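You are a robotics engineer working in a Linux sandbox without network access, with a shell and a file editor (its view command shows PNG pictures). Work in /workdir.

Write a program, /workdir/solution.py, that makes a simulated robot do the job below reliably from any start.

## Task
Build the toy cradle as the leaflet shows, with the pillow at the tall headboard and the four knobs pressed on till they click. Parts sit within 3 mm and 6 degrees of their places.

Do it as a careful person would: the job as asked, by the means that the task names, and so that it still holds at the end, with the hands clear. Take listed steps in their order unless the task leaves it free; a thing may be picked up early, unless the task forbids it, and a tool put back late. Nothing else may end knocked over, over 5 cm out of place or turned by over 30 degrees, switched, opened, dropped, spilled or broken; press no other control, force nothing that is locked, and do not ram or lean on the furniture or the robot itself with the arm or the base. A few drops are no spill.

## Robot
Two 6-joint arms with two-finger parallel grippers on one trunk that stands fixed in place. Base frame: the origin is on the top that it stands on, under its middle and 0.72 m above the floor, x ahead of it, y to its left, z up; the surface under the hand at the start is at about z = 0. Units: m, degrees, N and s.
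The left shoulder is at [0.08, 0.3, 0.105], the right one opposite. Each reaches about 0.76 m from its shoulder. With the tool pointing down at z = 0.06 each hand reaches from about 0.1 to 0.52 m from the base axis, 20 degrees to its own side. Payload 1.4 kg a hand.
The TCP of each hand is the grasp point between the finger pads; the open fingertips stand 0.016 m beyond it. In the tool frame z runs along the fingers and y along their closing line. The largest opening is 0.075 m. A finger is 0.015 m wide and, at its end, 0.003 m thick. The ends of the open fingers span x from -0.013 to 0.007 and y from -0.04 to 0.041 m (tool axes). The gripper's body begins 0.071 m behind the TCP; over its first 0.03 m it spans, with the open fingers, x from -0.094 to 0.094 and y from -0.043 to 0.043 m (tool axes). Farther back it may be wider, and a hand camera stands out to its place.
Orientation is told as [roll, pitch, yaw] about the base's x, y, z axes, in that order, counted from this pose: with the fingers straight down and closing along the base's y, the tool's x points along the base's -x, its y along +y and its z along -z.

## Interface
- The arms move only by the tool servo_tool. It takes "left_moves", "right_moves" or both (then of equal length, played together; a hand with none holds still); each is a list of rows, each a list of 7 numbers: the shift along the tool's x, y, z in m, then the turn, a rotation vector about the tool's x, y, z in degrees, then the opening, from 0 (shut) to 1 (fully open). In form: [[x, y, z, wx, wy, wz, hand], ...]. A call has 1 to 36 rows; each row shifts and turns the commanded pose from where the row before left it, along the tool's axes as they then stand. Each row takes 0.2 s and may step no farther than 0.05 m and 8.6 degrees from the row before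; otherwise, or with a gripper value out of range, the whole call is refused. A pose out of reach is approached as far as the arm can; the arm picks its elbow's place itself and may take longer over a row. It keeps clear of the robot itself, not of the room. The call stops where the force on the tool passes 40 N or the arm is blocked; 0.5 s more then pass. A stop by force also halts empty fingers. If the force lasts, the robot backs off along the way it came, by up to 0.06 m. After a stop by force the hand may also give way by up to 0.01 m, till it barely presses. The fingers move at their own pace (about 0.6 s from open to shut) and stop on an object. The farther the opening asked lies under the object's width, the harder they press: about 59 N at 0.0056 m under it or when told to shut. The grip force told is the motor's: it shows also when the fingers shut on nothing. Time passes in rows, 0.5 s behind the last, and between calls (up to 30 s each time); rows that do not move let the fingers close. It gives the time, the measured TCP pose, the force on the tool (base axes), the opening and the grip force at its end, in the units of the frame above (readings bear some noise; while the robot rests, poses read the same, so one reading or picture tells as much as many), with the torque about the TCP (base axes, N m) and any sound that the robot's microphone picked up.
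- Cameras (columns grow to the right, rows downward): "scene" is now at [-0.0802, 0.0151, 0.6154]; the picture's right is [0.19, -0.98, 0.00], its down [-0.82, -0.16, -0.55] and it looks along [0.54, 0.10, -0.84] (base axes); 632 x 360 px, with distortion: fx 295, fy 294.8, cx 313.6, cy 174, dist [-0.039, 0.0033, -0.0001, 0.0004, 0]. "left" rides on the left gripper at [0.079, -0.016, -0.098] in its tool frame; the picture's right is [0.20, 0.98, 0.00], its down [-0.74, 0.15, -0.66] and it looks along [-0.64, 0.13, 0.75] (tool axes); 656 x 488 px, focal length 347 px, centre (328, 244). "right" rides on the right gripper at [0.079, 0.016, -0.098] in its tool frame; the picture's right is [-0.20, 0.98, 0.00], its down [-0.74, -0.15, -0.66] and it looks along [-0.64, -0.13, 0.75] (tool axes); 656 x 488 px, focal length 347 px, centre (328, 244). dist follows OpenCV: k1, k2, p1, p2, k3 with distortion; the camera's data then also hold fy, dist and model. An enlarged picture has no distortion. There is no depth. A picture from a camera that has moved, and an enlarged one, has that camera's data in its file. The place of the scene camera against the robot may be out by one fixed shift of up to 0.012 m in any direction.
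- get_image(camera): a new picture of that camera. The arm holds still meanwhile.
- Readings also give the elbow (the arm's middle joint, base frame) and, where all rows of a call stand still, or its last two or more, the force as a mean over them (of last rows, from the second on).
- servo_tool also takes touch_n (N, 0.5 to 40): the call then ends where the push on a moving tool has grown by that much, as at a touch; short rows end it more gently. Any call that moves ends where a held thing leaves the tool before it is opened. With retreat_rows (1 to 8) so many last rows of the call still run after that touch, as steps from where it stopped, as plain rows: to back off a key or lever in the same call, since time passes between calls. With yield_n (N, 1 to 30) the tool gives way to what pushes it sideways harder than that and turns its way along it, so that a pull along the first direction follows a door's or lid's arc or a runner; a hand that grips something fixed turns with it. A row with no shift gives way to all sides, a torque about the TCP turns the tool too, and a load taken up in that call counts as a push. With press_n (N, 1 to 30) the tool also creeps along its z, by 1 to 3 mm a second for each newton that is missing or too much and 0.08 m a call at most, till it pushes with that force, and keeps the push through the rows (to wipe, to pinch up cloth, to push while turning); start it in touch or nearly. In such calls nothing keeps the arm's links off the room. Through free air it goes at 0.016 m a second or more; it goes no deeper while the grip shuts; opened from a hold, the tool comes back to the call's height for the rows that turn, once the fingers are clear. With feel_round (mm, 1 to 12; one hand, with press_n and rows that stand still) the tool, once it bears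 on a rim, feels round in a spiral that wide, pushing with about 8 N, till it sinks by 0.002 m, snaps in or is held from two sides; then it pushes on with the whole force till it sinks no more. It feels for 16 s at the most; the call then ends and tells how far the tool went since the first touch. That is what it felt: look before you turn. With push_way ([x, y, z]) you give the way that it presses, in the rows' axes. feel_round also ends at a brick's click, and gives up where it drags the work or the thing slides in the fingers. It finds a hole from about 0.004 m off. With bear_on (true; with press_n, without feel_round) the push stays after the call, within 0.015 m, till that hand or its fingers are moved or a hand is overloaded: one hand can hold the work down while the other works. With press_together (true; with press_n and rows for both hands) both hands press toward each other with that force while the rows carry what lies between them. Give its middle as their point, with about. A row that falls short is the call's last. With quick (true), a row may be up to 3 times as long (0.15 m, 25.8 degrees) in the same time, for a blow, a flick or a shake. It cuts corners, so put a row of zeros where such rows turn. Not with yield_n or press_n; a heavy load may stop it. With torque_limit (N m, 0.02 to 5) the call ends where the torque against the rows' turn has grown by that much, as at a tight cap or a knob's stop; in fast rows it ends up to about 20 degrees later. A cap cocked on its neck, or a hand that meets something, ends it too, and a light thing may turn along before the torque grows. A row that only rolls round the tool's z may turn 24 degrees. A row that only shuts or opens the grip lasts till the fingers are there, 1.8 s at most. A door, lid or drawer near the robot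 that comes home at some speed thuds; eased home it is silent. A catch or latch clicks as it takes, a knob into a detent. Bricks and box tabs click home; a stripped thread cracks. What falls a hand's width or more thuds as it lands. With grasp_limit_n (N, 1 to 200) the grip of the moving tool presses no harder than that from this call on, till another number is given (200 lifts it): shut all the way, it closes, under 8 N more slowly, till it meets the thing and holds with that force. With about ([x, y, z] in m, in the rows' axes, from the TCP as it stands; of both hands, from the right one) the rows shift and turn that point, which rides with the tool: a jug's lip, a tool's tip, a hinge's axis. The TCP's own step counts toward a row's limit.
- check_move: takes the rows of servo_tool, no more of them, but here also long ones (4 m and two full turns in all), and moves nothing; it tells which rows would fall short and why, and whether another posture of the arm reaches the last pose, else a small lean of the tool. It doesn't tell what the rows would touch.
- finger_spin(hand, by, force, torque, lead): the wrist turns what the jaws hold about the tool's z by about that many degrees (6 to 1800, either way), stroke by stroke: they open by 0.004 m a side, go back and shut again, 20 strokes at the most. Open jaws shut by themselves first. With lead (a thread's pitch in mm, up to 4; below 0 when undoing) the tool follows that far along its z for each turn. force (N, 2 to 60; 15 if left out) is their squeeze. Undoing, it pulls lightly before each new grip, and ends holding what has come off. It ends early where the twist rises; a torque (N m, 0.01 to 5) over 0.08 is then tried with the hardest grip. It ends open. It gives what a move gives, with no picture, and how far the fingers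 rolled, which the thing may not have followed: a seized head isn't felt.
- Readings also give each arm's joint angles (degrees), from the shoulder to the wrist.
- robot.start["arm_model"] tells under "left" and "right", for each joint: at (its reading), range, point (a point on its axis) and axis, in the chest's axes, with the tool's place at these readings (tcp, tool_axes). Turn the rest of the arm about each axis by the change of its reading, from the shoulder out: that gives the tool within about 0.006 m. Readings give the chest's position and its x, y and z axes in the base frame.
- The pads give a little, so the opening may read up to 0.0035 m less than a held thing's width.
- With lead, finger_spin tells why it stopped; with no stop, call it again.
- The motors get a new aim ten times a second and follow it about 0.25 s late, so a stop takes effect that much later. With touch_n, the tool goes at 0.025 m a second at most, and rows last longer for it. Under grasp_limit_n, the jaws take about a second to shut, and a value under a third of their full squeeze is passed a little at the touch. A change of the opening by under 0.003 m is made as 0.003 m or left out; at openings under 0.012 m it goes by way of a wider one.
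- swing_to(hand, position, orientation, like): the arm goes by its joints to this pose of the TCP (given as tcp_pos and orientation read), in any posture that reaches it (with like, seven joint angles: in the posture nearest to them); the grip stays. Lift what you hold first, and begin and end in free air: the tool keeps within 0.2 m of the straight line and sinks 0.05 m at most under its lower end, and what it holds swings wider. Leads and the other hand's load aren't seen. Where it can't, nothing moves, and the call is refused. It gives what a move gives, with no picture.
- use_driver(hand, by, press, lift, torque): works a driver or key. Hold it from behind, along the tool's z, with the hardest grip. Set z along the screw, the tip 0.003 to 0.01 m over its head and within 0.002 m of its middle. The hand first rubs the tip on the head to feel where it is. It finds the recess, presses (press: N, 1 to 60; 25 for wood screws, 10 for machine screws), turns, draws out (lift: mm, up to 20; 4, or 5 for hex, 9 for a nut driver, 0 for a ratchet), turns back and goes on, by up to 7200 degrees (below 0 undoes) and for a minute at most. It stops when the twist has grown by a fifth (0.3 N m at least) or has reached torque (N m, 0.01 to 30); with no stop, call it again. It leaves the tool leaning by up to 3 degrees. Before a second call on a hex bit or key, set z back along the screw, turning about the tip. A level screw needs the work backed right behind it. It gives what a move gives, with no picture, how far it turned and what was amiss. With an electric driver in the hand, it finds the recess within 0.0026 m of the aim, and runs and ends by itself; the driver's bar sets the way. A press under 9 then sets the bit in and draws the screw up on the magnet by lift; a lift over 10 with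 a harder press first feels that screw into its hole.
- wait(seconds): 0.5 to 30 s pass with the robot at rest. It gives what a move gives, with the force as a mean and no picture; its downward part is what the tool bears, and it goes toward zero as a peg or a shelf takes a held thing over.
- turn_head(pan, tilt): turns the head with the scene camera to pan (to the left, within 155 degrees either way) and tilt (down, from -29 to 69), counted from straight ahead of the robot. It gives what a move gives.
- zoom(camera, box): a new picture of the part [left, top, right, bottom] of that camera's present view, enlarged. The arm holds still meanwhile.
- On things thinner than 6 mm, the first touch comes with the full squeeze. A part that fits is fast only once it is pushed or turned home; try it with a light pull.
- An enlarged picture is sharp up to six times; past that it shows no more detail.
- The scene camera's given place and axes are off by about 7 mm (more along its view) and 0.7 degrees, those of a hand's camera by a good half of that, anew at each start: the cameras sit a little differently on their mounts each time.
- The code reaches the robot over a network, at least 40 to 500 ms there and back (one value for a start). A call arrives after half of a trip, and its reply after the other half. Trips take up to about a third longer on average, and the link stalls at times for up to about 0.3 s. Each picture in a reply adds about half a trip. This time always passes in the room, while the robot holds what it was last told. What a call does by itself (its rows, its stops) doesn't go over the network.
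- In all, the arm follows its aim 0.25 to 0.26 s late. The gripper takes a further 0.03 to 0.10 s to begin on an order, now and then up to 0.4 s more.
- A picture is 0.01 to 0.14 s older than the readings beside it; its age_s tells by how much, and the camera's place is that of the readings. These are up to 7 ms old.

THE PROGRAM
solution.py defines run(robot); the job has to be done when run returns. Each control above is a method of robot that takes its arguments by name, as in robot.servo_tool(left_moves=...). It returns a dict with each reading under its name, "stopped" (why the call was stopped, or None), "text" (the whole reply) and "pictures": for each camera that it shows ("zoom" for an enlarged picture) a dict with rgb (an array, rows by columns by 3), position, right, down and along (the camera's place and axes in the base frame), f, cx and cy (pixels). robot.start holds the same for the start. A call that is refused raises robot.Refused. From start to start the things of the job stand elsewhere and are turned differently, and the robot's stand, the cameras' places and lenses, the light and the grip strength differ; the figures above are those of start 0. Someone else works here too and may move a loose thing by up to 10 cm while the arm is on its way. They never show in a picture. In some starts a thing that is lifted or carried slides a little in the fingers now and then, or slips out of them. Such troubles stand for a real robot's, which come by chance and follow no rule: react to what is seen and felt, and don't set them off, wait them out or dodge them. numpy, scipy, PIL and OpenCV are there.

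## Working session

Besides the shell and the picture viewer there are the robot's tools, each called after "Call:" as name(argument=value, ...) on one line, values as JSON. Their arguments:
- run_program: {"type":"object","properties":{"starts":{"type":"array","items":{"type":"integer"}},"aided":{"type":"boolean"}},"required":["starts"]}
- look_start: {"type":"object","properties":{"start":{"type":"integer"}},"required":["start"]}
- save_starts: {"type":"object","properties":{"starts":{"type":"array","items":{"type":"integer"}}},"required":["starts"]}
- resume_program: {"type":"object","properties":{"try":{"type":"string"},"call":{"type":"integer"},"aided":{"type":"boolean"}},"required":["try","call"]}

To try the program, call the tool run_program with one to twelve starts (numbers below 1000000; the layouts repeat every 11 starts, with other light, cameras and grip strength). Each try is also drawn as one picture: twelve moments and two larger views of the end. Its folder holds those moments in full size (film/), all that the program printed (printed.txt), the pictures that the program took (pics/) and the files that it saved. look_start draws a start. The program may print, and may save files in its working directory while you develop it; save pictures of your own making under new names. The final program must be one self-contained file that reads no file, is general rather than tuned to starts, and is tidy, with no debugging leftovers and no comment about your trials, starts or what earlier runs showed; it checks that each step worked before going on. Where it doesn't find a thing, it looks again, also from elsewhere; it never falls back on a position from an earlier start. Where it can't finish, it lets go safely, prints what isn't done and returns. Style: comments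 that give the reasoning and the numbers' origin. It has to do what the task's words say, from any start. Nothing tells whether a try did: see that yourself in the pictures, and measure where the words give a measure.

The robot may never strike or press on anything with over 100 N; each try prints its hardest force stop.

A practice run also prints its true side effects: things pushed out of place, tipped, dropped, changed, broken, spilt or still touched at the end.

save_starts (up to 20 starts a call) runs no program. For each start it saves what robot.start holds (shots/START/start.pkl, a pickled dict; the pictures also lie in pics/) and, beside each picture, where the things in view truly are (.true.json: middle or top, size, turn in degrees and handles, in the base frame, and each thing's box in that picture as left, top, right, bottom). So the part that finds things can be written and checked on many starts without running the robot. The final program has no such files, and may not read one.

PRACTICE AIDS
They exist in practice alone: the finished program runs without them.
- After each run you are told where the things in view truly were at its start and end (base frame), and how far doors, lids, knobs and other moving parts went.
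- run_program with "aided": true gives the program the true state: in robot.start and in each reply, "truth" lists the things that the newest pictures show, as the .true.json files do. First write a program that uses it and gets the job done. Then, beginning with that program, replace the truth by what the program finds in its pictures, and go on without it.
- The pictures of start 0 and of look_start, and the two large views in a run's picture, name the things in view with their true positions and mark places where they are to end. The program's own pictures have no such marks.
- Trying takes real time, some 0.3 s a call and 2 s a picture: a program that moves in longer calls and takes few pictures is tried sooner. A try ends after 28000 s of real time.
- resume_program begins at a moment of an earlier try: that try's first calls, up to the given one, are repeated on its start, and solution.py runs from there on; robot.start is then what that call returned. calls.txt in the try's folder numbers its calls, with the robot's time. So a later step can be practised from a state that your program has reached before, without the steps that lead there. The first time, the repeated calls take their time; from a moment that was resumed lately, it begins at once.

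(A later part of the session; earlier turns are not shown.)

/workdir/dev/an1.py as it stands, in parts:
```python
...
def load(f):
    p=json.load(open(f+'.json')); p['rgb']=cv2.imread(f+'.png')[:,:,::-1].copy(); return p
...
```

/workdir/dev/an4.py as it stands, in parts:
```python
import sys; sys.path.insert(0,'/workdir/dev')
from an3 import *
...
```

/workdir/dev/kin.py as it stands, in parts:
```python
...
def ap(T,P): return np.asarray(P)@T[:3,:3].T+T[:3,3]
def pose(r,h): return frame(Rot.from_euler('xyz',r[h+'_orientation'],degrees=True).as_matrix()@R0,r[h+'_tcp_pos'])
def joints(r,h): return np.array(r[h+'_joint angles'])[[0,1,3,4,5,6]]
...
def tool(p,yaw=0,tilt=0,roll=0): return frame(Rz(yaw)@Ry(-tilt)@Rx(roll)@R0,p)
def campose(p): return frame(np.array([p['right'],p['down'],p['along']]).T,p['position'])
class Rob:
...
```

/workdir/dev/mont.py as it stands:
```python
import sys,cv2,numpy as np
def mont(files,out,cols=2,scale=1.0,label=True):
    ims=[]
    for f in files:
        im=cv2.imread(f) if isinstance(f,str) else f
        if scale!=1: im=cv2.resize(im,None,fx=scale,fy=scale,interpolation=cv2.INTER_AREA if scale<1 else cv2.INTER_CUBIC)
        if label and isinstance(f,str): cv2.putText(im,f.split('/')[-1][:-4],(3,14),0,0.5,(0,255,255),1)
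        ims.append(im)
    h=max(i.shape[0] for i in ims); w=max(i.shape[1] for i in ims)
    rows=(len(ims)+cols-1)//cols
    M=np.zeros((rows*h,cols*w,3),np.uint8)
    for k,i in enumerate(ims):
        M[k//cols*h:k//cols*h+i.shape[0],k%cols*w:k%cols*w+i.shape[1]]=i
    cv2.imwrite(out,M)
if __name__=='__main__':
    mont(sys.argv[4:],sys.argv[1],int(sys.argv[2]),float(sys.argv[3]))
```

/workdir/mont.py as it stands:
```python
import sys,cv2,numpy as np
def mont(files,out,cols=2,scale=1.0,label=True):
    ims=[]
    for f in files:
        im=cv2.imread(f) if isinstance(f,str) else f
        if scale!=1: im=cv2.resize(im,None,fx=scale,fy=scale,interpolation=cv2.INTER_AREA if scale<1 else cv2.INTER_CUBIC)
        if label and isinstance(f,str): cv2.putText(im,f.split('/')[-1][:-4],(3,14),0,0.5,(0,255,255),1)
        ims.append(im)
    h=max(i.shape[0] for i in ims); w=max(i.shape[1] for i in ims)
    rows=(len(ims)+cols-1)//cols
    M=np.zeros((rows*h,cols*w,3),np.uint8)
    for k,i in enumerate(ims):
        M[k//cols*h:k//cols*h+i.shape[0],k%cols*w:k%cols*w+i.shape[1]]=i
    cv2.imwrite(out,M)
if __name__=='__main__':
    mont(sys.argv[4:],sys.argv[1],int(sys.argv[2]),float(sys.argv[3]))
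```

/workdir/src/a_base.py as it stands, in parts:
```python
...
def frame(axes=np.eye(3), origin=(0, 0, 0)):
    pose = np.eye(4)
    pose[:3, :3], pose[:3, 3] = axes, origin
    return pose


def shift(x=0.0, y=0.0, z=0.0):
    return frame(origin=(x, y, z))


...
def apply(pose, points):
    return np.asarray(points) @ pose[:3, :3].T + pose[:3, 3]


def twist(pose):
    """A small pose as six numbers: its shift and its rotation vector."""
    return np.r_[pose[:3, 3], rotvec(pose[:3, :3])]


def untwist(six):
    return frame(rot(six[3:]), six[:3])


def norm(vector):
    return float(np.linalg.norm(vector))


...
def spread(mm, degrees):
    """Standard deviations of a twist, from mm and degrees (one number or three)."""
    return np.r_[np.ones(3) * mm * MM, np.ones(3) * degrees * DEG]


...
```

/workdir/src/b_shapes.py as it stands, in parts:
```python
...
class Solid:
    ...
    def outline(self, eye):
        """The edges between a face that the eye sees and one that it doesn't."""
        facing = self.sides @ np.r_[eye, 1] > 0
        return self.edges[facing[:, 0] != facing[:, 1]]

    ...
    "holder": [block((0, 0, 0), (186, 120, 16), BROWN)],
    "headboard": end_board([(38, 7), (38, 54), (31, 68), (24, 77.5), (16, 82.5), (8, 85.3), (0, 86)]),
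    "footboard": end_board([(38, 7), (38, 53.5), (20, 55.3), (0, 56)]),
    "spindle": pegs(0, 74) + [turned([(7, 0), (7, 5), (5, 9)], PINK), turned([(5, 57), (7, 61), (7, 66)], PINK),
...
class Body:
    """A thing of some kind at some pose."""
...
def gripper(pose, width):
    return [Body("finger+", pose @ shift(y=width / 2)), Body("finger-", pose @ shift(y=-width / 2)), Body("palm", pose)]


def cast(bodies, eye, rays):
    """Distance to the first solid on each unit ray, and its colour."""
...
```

View /workdir/tmp/a.png

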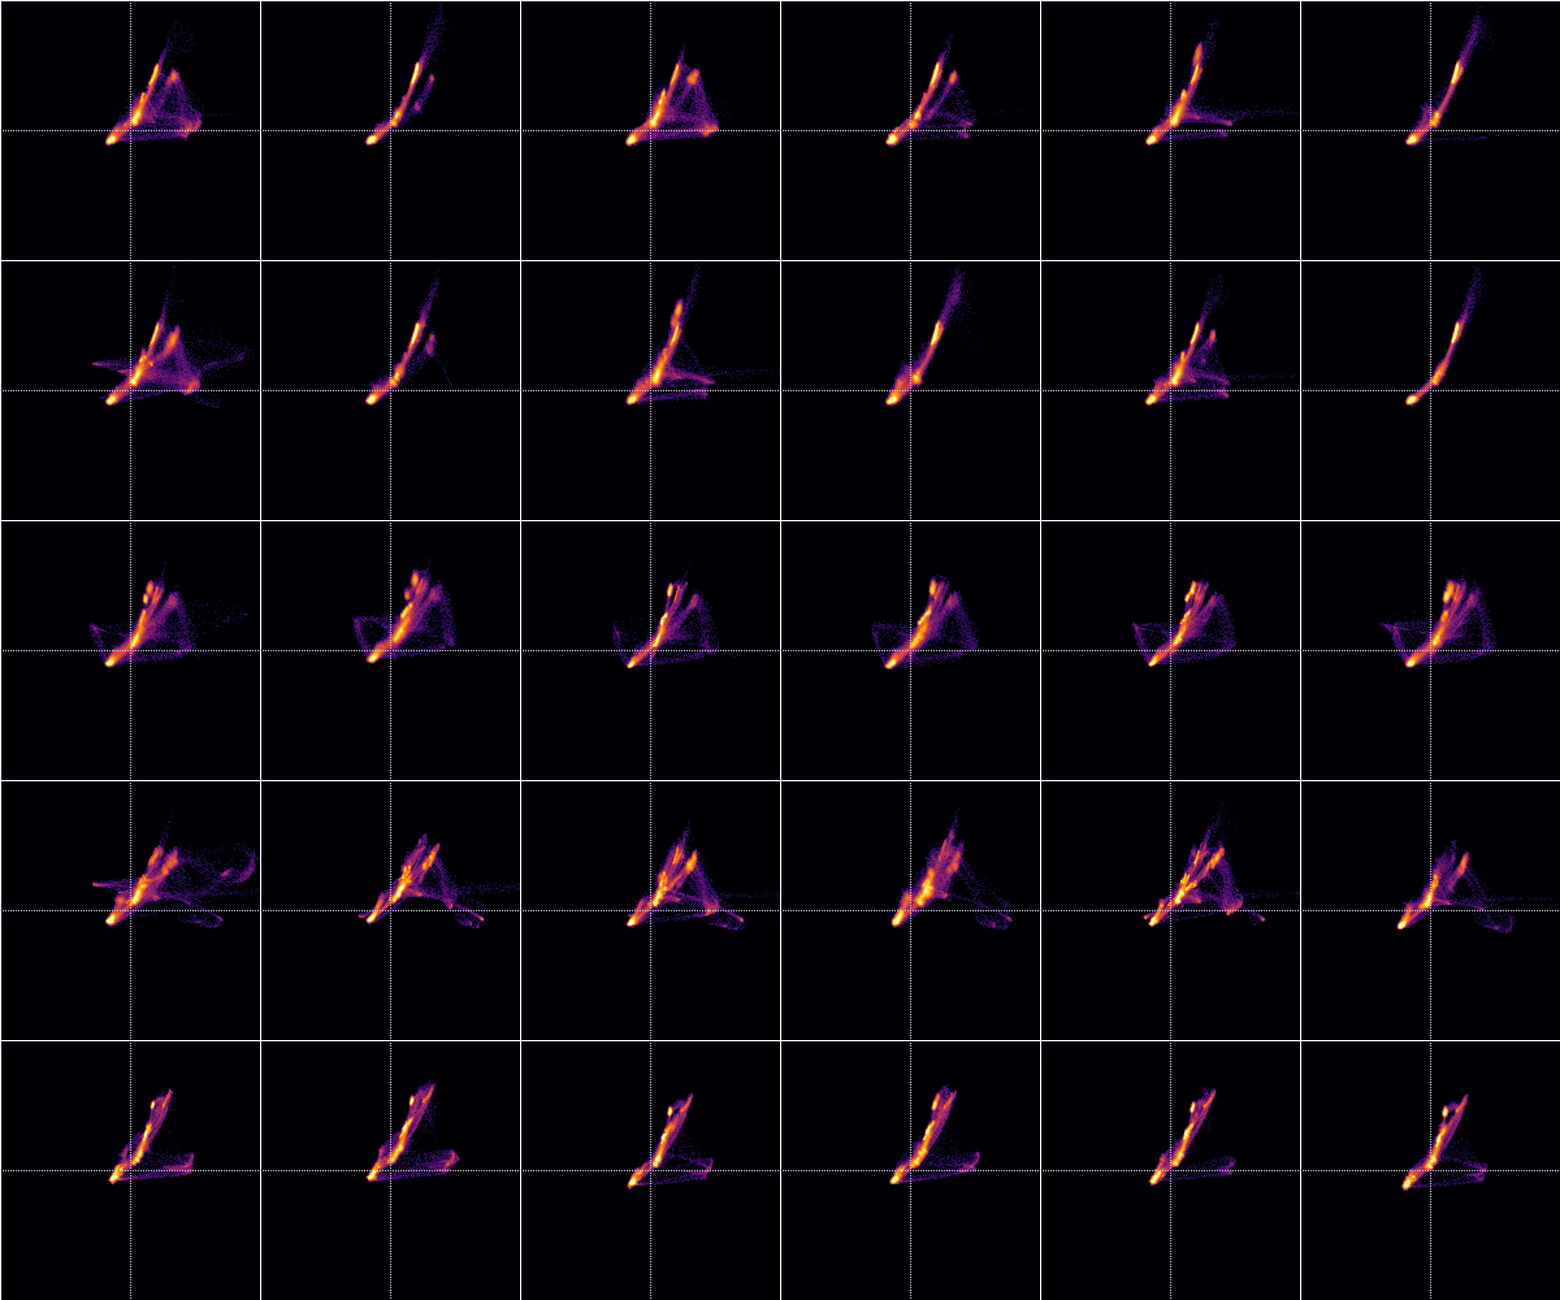

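```bash
cd /workdir; cat > src/c_sight.py <<'E'
# ---------------------------------------------------------------- pictures

# Hue as (log red/green, log blue/green), which shading hardly changes: each colour's mean, and how
# far it strays across and along the line from grey to it.
HUES = {TABLE: (-0.15, 0.09, 0.05, 0.09), FOAM: (-0.13, 0.06, 0.05, 0.08), WOOD: (0.20, -0.50, 0.055, 0.17),
        PINK: (0.44, -0.01, 0.09, 0.17), WHITE: (0.04, -0.10, 0.05, 0.10), BROWN: (0.33, -0.42, 0.06, 0.13),
        DARK: (0.03, -0.07, 0.06, 0.10)}


def step(value, width):
    return 0.5 + 0.5 * np.tanh(value / width)


def shades(rgb):
    """Hue and log brightness; the 8 keeps the grain of black pixels from counting as colour."""
    lifted = rgb + 8
    return np.stack([np.log(lifted[..., 0] / lifted[..., 1]), np.log(lifted[..., 2] / lifted[..., 1]),
                     np.log(lifted.mean(-1))], -1)


def lookup(image, pixels):
    flat = pixels.reshape(-1, 2)
    padded = np.zeros((-(-len(flat) // 512) * 512, 2), np.float32)
    padded[:len(flat)] = flat
    values = cv2.remap(image, padded.reshape(-1, 512, 2), None, cv2.INTER_LINEAR, borderMode=cv2.BORDER_REPLICATE)
    return values.reshape(len(padded), -1)[:len(flat)].reshape(pixels.shape[:-1] + image.shape[2:])


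class Shot:
    """A picture without distortion, and the pose of its camera."""

    def __init__(self, picture, pose):
        self.pose, self.f = pose, picture["f"]
        # Pixel (0, 0) has its middle at (0.5, 0.5) in the camera's data.
        self.middle = np.array([picture["cx"], picture["cy"]]) - 0.5
        self.rgb = cv2.GaussianBlur(picture["rgb"].astype(np.float32), (0, 0), 0.7)
        self.size = np.array(self.rgb.shape[1::-1])
        self.shades = shades(self.rgb)
        # Exposure differs from picture to picture, so brightness counts from that of the blue top.
        blue = self.shades[self.shades[..., 1] - self.shades[..., 0] > 0.15]
        self.level = np.median(blue[:, 2] if len(blue) > 500 else self.shades[..., 2])
        self.maps = {}

    def project(self, points):
        local = apply(inv(self.pose), points)
        depth = np.maximum(local[..., 2:], 0.005)
        return local[..., :2] / depth * self.f + self.middle, depth[..., 0]

    def rays(self, pixels):
        local = np.c_[(np.atleast_2d(pixels) - self.middle) / self.f, np.ones(len(np.atleast_2d(pixels)))]
        return local / np.linalg.norm(local, axis=1)[:, None] @ self.pose[:3, :3].T

    def at_height(self, pixels, z):
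        rays, eye = self.rays(pixels), self.pose[:3, 3]
        return eye + rays * ((z - eye[2]) / np.minimum(rays[:, 2], -0.01))[:, None]

    def shows(self, pixels, border=0):
        return ((pixels > border) & (pixels < self.size - 1 - border)).all(-1)

    def likeness(self, colour, shade):
        """0 to 1: how well these shades suit a colour."""
        u, v, across, along = HUES[colour]
        way = np.array([u, v]) / math.hypot(u, v)
        du, dv, light = shade[..., 0] - u, shade[..., 1] - v, shade[..., 2] - self.level
        off = ((du * way[0] + dv * way[1]) / along) ** 2 + ((du * way[1] - dv * way[0]) / across) ** 2
        hue = 1 / (1 + (off / 3) ** 2)
        if colour == WHITE:
            return hue * step(light + 0.15, 0.25)
        if colour == DARK:
            return hue * step(-0.15 - light, 0.25)
        if colour == FOAM:
            return hue * step(light - 0.1, 0.3)
        return hue

    def map(self, colour, blur=0):
        if (colour, blur) not in self.maps:
            self.maps[colour, blur] = (cv2.GaussianBlur(self.map(colour), (0, 0), blur) if blur else
                                       self.likeness(colour, self.shades).astype(np.float32))
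        return self.maps[colour, blur]


class Marks:
    """Points along the visible outlines of some bodies in one shot, with outward normals and colours."""

    def __init__(self, shot, bodies, others, spacing=4.0, most=500):
        self.shot, eye = shot, shot.pose[:3, 3]
        ends, centres, colours, holes = [], [], [], []
        for body in bodies:
            own_eye = apply(inv(body.pose), eye)
            for solid in body.solids:
                if not solid.vague:
                    edges = apply(body.pose, solid.outline(own_eye))
                    ends.append(edges)
                    centres += [apply(body.pose, solid.centre)] * len(edges)
                    # A hole's rim is an edge of the face around it, with something darker beyond.
                    colours += [body.solids[0].colour if solid.colour == HOLE else solid.colour] * len(edges)
                    holes += [solid.colour == HOLE] * len(edges)
        ends = np.vstack(ends)
        pixels, depth = shot.project(ends)
        along = pixels[:, 1] - pixels[:, 0]
        length = np.linalg.norm(along, axis=1) * (depth.min(1) > 0.02)
        total = np.cumsum(length)
        at = np.arange(spacing / 2, total[-1], spacing)
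        edge = np.searchsorted(total, at)
        part = ((total[edge] - at) / length[edge])[:, None]
        points = ends[edge, 0] * part + ends[edge, 1] * (1 - part)
        pixels, depth = shot.project(points)
        normals = along[edge][:, ::-1] * [1, -1] / length[edge, None]
        normals *= np.sign(((pixels - shot.project(np.array(centres)[edge])[0]) * normals).sum(1))[:, None]
        colours, holes = np.array(colours)[edge], np.array(holes)[edge]
        keep = np.flatnonzero(shot.shows(pixels, 3))
        keep = keep[::1 + len(keep) // (3 * most)]
        # A mark counts if nothing hides it and another colour lies just beyond it.
        n, distance = len(keep), np.linalg.norm(points[keep] - eye, axis=1)
        probes = np.vstack([pixels[keep] + side * normals[keep] for side in (-0.3, 2.0)])
        hit, seen = cast(list(bodies) + list(others), eye, shot.rays(probes))
        own = np.where(holes[keep], HOLE, colours[keep])
        good = (seen[:n] == own) & (hit[:n] > distance - 0.004) & (seen[n:] != own)
        good &= (hit[n:] > distance - 0.003) | (seen[n:] != DARK)
        keep = keep[good]
        keep = keep[::1 + len(keep) // most]
        self.points, self.colours, self.holes = points[keep], colours[keep], holes[keep]
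        self.normals = normals[keep] * np.where(self.holes, -1, 1)[:, None]

    def __len__(self):
        return len(self.points)

    def contrast(self, points, blur):
        """For sets of moved marks: how much more of their colour lies inside than outside."""
        pixels = self.shot.project(points)[0]
        gain = np.zeros(pixels.shape[:-1])
        for colour in set(self.colours):
            mine, image = self.colours == colour, self.shot.map(colour, blur)
            out = self.normals[mine] * blur
            gain[:, mine] = lookup(image, pixels[:, mine] - out) - lookup(image, pixels[:, mine] + out)
        return gain * self.shot.shows(pixels)

    def edges(self, radius):
        """Candidate edges along each normal: their offsets in pixels, and how well each suits its mark."""
        shot = self.shot
        offsets = np.arange(-radius - 3, radius + 4)
        line = shot.project(self.points)[0][:, None] + offsets[:, None] * self.normals[:, None]
        sideways = self.normals[:, None, ::-1] * [1, -1]
        rgb = sum(lookup(shot.rgb, line + k * sideways) for k in (-1, 0, 1)) / 3
        shade = shades(rgb)
        slope = np.linalg.norm(rgb[:, 2:] - rgb[:, :-2], axis=2)
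        before, here, after = slope[:, 1:-3], slope[:, 2:-2], slope[:, 3:-1]
        peak = (here >= before) & (here > after)
        exact = offsets[3:-3] + 0.5 * (after - before) / np.maximum(2 * here - before - after, 1e-6) * peak
        inner, outer = (shade[:, :-6] + shade[:, 1:-5]) / 2, (shade[:, 6:] + shade[:, 5:-1]) / 2
        jump = (((inner - outer) * [1, 1, 0.6]) ** 2).sum(2)
        suits = np.zeros_like(jump)
        for colour in set(self.colours):
            mine = self.colours == colour
            inside, outside = shot.likeness(colour, inner[mine]), shot.likeness(colour, outer[mine])
            suits[mine] = np.sqrt(inside) * (1 - 0.7 * outside * ~self.holes[mine, None])
        suits[self.holes] *= step(inner[self.holes, :, 2] - outer[self.holes, :, 2] - 0.1, 0.08)
        return exact, peak * suits * jump / (jump + 0.1 ** 2)


class Fit:
    """Moves bodies together till their outlines lie on the edges in some shots.

    The move is a twist about `anchor`, expected to lie within `sigma`. `move` is the result in the
    room's frame, `doubt` what is left of `sigma`, and `support` the share of each shot's marks
    that found an edge.
    """

    def __init__(self, shots, bodies, others, anchor, sigma, search=True):
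        self.shots, self.bodies, self.others, self.anchor, self.sigma = shots, bodies, others, anchor, sigma
        self.twist, self.doubt = np.zeros(6), sigma
        if search:
            self.search()
        for radius in (6, 3, 2):
            self.settle(radius)

    @property
    def move(self):
        return self.anchor @ untwist(self.twist) @ inv(self.anchor)

    def marks(self, **how):
        moved = [Body(body.kind, self.move @ body.pose) for body in self.bodies]
        return [Marks(shot, moved, self.others, **how) for shot in self.shots]

    def search(self):
        """A shrinking cloud of random moves finds the right valley on blurred colour maps."""
        random = np.random.default_rng(0)
        marks = [m for m in self.marks(spacing=6, most=160) if len(m) > 5]
        mean, cloud = np.zeros(6), np.diag(self.sigma ** 2)
        for _ in range(9 if marks else 0):
            twists = mean + random.standard_normal((300, 6)) @ np.linalg.cholesky(cloud).T
            turns = Rotation.from_rotvec(twists[:, 3:]).as_matrix()
            gains = []
            for m in marks:
                local = apply(inv(self.anchor), m.points) @ turns.transpose(0, 2, 1) + twists[:, None, :3]
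                points = apply(self.anchor, local)
                scatter = np.median((m.shot.project(points[:40])[0] * m.normals).sum(2).std(0))
                gains.append(m.contrast(points, 2 ** int(np.clip(math.log2(scatter + 1e-3), 1, 4))))
            score = np.hstack(gains).mean(1) - 0.002 * ((twists / self.sigma) ** 2).sum(1)
            best = twists[np.argsort(-score)[:30]]
            mean, cloud = best.mean(0), 0.25 * cloud + 0.9 * np.cov(best.T)
        self.twist = mean

    def settle(self, radius):
        """Weighted least squares on the edges within `radius` pixels, trusting nearer ones more and more."""
        here = self.anchor @ untwist(self.twist)
        sets = []
        self.found = marks = self.marks()
        for m in marks:
            if len(m):
                pixels, depth = m.shot.project(m.points)
                local = apply(inv(here), m.points)
                rates = [((m.shot.project(apply(here @ untwist(1e-5 * axis), local))[0] - pixels) * m.normals).sum(1)
                         for axis in np.eye(6)]
                # A third of a pixel for the picture and 0.15 mm for the shapes.
                noise = np.hypot(0.35, 0.15 * MM * m.shot.f / depth)
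                sets.append((np.array(rates).T / 1e-5, noise) + m.edges(radius))
        self.support = [0.0] * len(marks)
        if not sets:
            return
        rates, noise, offsets, suits = (np.concatenate(column) for column in zip(*sets))
        change, prior = np.zeros(6), np.diag(self.sigma ** -2.0)
        for width in np.geomspace(radius / 2, 0.5, 7):
            miss = offsets - (rates @ change)[:, None]
            pull = suits * np.exp(-0.5 * miss ** 2 / (width ** 2 + noise ** 2)[:, None])
            strength = pull.sum(1)
            aim = (pull * offsets).sum(1) / (strength + 1e-9)
            # Neighbouring marks err together, so four count as one.
            weight = strength / (strength + 0.15) / noise ** 2 / 4
            information = rates.T * weight @ rates + prior
            change = np.linalg.solve(information, rates.T * weight @ aim - prior @ self.twist)
        self.twist = twist(untwist(self.twist) @ untwist(change))
        self.doubt = np.sqrt(np.diag(np.linalg.inv(information)))
        self.hits = np.split(strength > 0.15, np.cumsum([len(m) for m in marks])[:-1])
        self.support = [float(hits.sum() / max(len(hits), 12)) for hits in self.hits]


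E
cat > dev/dv.py <<'E'
import sys,glob,json,pickle,time
sys.path.insert(0,'/workdir/dev')
for f in sorted(glob.glob('/workdir/src/[a-c]_*.py')): exec(compile(open(f).read(),f,'exec'))
from mont import mont
np.set_printoptions(precision=2,suppress=True,linewidth=170)
def campose(p): return frame(Rotation.from_matrix(np.array([p['right'],p['down'],p['along']]).T).as_matrix(),p['position'])
def rpose(r,h): return frame(Rotation.from_euler('xyz',r[h+'_orientation'],degrees=True).as_matrix()@DOWN,r[h+'_tcp_pos'])
def tw(x): return np.r_[x[:3]*1000,x[3:]/DEG]
def draw(fit,k=0,s=1,txt=''):
    im=cv2.resize(fit.shots[k].rgb[:,:,::-1].astype(np.uint8),None,fx=s,fy=s,interpolation=cv2.INTER_CUBIC)
    m=fit.found[k]
    if len(m):
        for u,h in zip(m.shot.project(m.points)[0],fit.hits[k]): cv2.circle(im,tuple(((u+.5)*s*4-2).round().astype(int)),4,(0,255,0) if h else (0,0,255),-1,cv2.LINE_AA,2)
    cv2.putText(im,txt+' %.2f'%fit.support[k],(3,14),0,0.5,(0,255,255),1)
    return im
def loadpic(f):
    p=json.load(open(f+'.json')); p['rgb']=cv2.imread(f+'.png')[:,:,::-1].copy(); return p
def kit(H):
    return [Body('holder',H),Body('headboard',H@shift(-.071,0,.016)),Body('footboard',H@shift(-.021,0,.016))]+[Body('spindle',H@shift(x,y,.016)) for x in(.029,.074) for y in(-.03,.03)]
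E
cat > dev/t1.py <<'E'
exec(open('/workdir/dev/dv.py').read())
L=pickle.load(open('runs/005_start0/log.pkl','rb'))
F=Body('floor',frame(rz(-1),[0.342,0.091,0])); K=kit(frame(rz(-103),[0.283,0.309,0]))
out=[]
for p in L:
    h=p['cam']; M=rpose(p['read'],h); s=Shot(p,campose(p)); t=time.time()
    B,O=([F],K) if p['tag'].startswith('floor') else (K,[F])
    f=Fit([s],B,O+gripper(M,0.075),M,spread(5,[1.5,1.5,3]))
    print(h,p['tag'],len(f.found[0]),np.round(f.support,2),-tw(f.twist),tw(f.doubt),round(time.time()-t,2))
    out.append(draw(f))
mont([out[i] for i in (0,9,13,15,19,25)],'tmp/a.png',3,0.9)
E
python3 dev/t1.py
```

```text
left floor 194 [1.] [ 1.78 -0.69  2.16 -0.76 -0.13 -3.61] [0.3  0.38 0.31 0.15 0.14 0.06] 0.1
left floorz 377 [0.98] [ 1.81 -0.59  1.84 -0.71 -0.12 -3.57] [0.17 0.22 0.13 0.08 0.07 0.03] 0.11
left floor 196 [0.99] [ 2.06 -1.47  1.74 -0.86 -0.17 -3.54] [0.27 0.4  0.41 0.13 0.11 0.07] 0.09
left floorz 381 [1.] [ 2.03 -1.32  1.44 -0.79 -0.11 -3.51] [0.14 0.18 0.19 0.06 0.05 0.03] 0.1
left floor 200 [1.] [ 2.66 -3.06  2.02 -0.93  0.39 -3.37] [0.26 0.33 0.39 0.12 0.14 0.07] 0.06
left floorz 384 [1.] [ 2.6  -2.9   1.74 -0.88  0.42 -3.34] [0.12 0.16 0.19 0.06 0.07 0.03] 0.11
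left floor 235 [1.] [ 0.02 -0.39  3.13 -0.31 -0.41 -3.68] [0.17 0.37 0.24 0.16 0.09 0.05] 0.1
left floorz 383 [1.] [ 0.19 -0.4   2.93 -0.37 -0.4  -3.68] [0.11 0.19 0.13 0.08 0.05 0.03] 0.1
left floor 222 [1.] [ 2.04 -3.7   2.08 -0.66  0.84 -3.32] [0.28 0.48 0.21 0.16 0.12 0.07] 0.1
left floorz 437 [1.] [ 2.34 -3.69  1.9  -0.66  0.77 -3.35] [0.13 0.24 0.1  0.08 0.06 0.04] 0.11
left floor 223 [1.] [ 1.75 -0.3   2.52 -0.66 -0.17 -3.62] [0.19 0.26 0.17 0.15 0.12 0.05] 0.09
left floorz 377 [1.] [ 1.58 -0.24  2.37 -0.66 -0.12 -3.6 ] [0.1  0.16 0.12 0.08 0.07 0.03] 0.09
left holder 310 [0.86] [ 0.62  0.6   3.06 -0.13 -0.19 -2.67] [0.23 0.2  0.17 0.08 0.1  0.06] 0.14
left holderz 290 [0.77] [ 0.96  0.17  2.64 -0.23 -0.28 -2.68] [0.18 0.15 0.13 0.06 0.07 0.04] 0.19
left holder 499 [0.85] [-2.38 -0.01  3.11  0.35 -0.19 -3.  ] [0.16 0.13 0.15 0.06 0.07 0.04] 0.12
left holderz 436 [0.78] [-2.12 -0.21  3.31  0.29 -0.33 -3.1 ] [0.14 0.1  0.13 0.05 0.06 0.03] 0.17
left holder 262 [0.81] [-3.37 -2.49  3.04  0.55  0.1  -3.3 ] [0.22 0.18 0.21 0.08 0.1  0.05] 0.12
left holderz 464 [0.78] [-3.33 -2.24  3.53  0.65 -0.06 -3.21] [0.12 0.09 0.12 0.04 0.06 0.03] 0.17
left holder 297 [0.91] [ 3.12 -1.58  2.37 -0.56  0.62 -2.74] [0.2  0.18 0.2  0.08 0.08 0.05] 0.13
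left holderz 294 [0.9] [ 3.23 -1.74  2.25 -0.57  0.61 -2.74] [0.15 0.13 0.14 0.06 0.06 0.04] 0.19
right floor 192 [0.99] [ 4.69  3.92 -0.57 -0.62 -0.3  -0.7 ] [0.29 0.4  0.47 0.12 0.12 0.08] 0.08
right floorz 483 [1.] [ 4.95  3.67 -0.71 -0.69 -0.36 -0.72] [0.11 0.15 0.18 0.04 0.05 0.03] 0.11
right floor 178 [0.99] [ 1.36  3.45 -1.43 -0.19 -0.55 -1.18] [0.3  0.69 0.53 0.17 0.11 0.1 ] 0.07
right floorz 457 [0.99] [ 1.98  3.39 -1.26 -0.18 -0.73 -1.14] [0.1  0.23 0.2  0.06 0.04 0.03] 0.09
right floor 124 [0.81] [ 0.56  2.31 -3.14 -0.33 -0.62 -1.51] [0.54 1.61 1.03 0.28 0.13 0.19] 0.06
right floorz 332 [0.95] [ 1.65  2.61 -3.52 -0.26 -0.84 -1.47] [0.16 0.48 0.3  0.08 0.04 0.05] 0.08
right floor 186 [0.99] [ 7.23  4.16 -0.04 -0.7   0.15 -0.67] [0.25 0.39 0.43 0.13 0.11 0.07] 0.07
right floorz 456 [0.99] [ 7.28  3.96 -0.31 -0.82  0.2  -0.67] [0.1  0.15 0.16 0.05 0.04 0.03] 0.1
```

View /workdir/tmp/a.png

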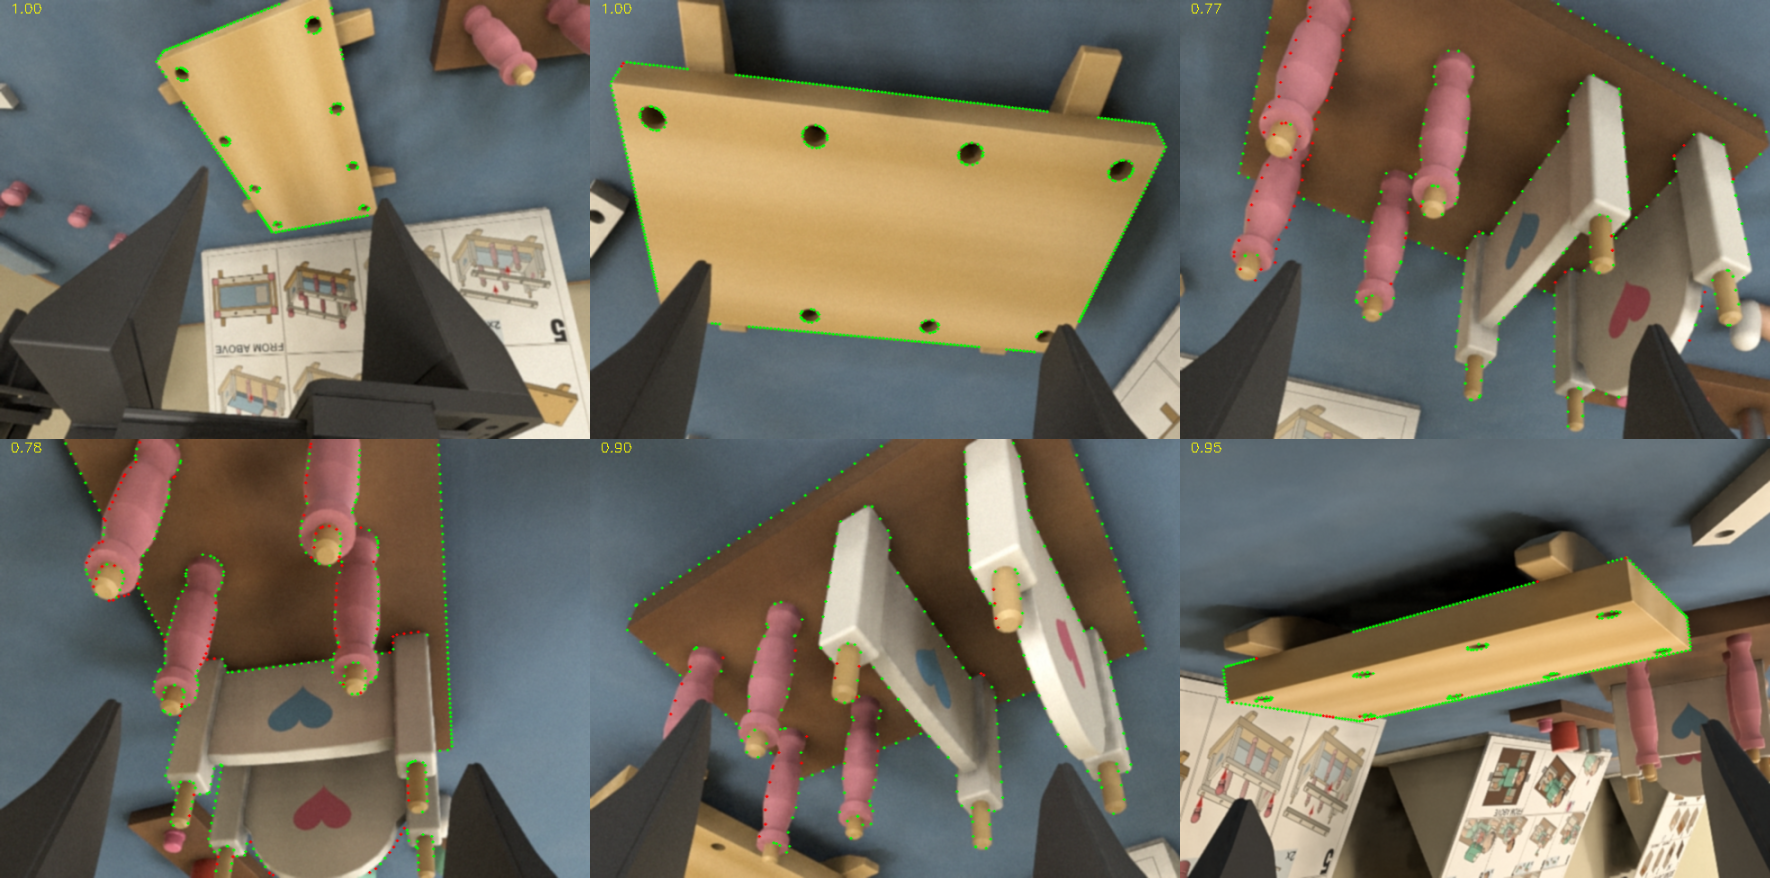

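```bash
cd /workdir && ls -la . src dev && wc -l src/*.py dev/*.py
```

```text
.:
total 48
drwxr-xr-x  9 agent agent 4096 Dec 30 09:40 .
drwxr-xr-x 22 root  root  4096 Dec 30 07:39 ..
drwxr-xr-x  3 agent agent 4096 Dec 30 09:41 dev
-rw-r--r--  1 agent agent  777 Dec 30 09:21 mont.py
drwxr-xr-x  2 agent agent 4096 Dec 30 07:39 pics
drwxr-xr-x  9 agent agent 4096 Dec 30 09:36 runs
drwxr-xr-x 13 agent agent 4096 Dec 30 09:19 shots
-rw-r--r--  1 agent agent 1641 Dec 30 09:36 solution.py
drwxr-xr-x  2 agent agent 4096 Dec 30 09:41 src
drwxr-xr-x  3 agent agent 4096 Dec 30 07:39 start0
drwxr-xr-x  2 agent agent 4096 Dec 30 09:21 tmp

dev:
total 52
drwxr-xr-x 3 agent agent 4096 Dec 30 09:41 .
drwxr-xr-x 9 agent agent 4096 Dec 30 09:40 ..
drwxr-xr-x 2 agent agent 4096 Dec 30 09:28 __pycache__
-rw-r--r-- 1 agent agent 1206 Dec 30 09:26 an1.py
-rw-r--r-- 1 agent agent 2213 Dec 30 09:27 an2.py
-rw-r--r-- 1 agent agent 1663 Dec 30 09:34 an3.py
-rw-r--r-- 1 agent agent  589 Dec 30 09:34 an4.py
-rw-r--r-- 1 agent agent 1272 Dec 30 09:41 dv.py
-rw-r--r-- 1 agent agent 4167 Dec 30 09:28 kin.py
-rw-r--r-- 1 agent agent  777 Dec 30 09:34 mont.py
-rw-r--r-- 1 agent agent  584 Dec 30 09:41 t1.py
-rw-r--r-- 1 agent agent  939 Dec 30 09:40 t_col.py

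src:
total 36
drwxr-xr-x 2 agent agent  4096 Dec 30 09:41 .
drwxr-xr-x 9 agent agent  4096 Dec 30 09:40 ..
-rw-r--r-- 1 agent agent  4230 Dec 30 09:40 a_base.py
-rw-r--r-- 1 agent agent  6271 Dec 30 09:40 b_shapes.py
-rw-r--r-- 1 agent agent 12271 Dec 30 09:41 c_sight.py
  137 src/a_base.py
  133 src/b_shapes.py
  237 src/c_sight.py
   20 dev/an1.py
   38 dev/an2.py
   23 dev/an3.py
    9 dev/an4.py
   19 dev/dv.py
   83 dev/kin.py
   16 dev/mont.py
   11 dev/t1.py
   16 dev/t_col.py
  742 total
```

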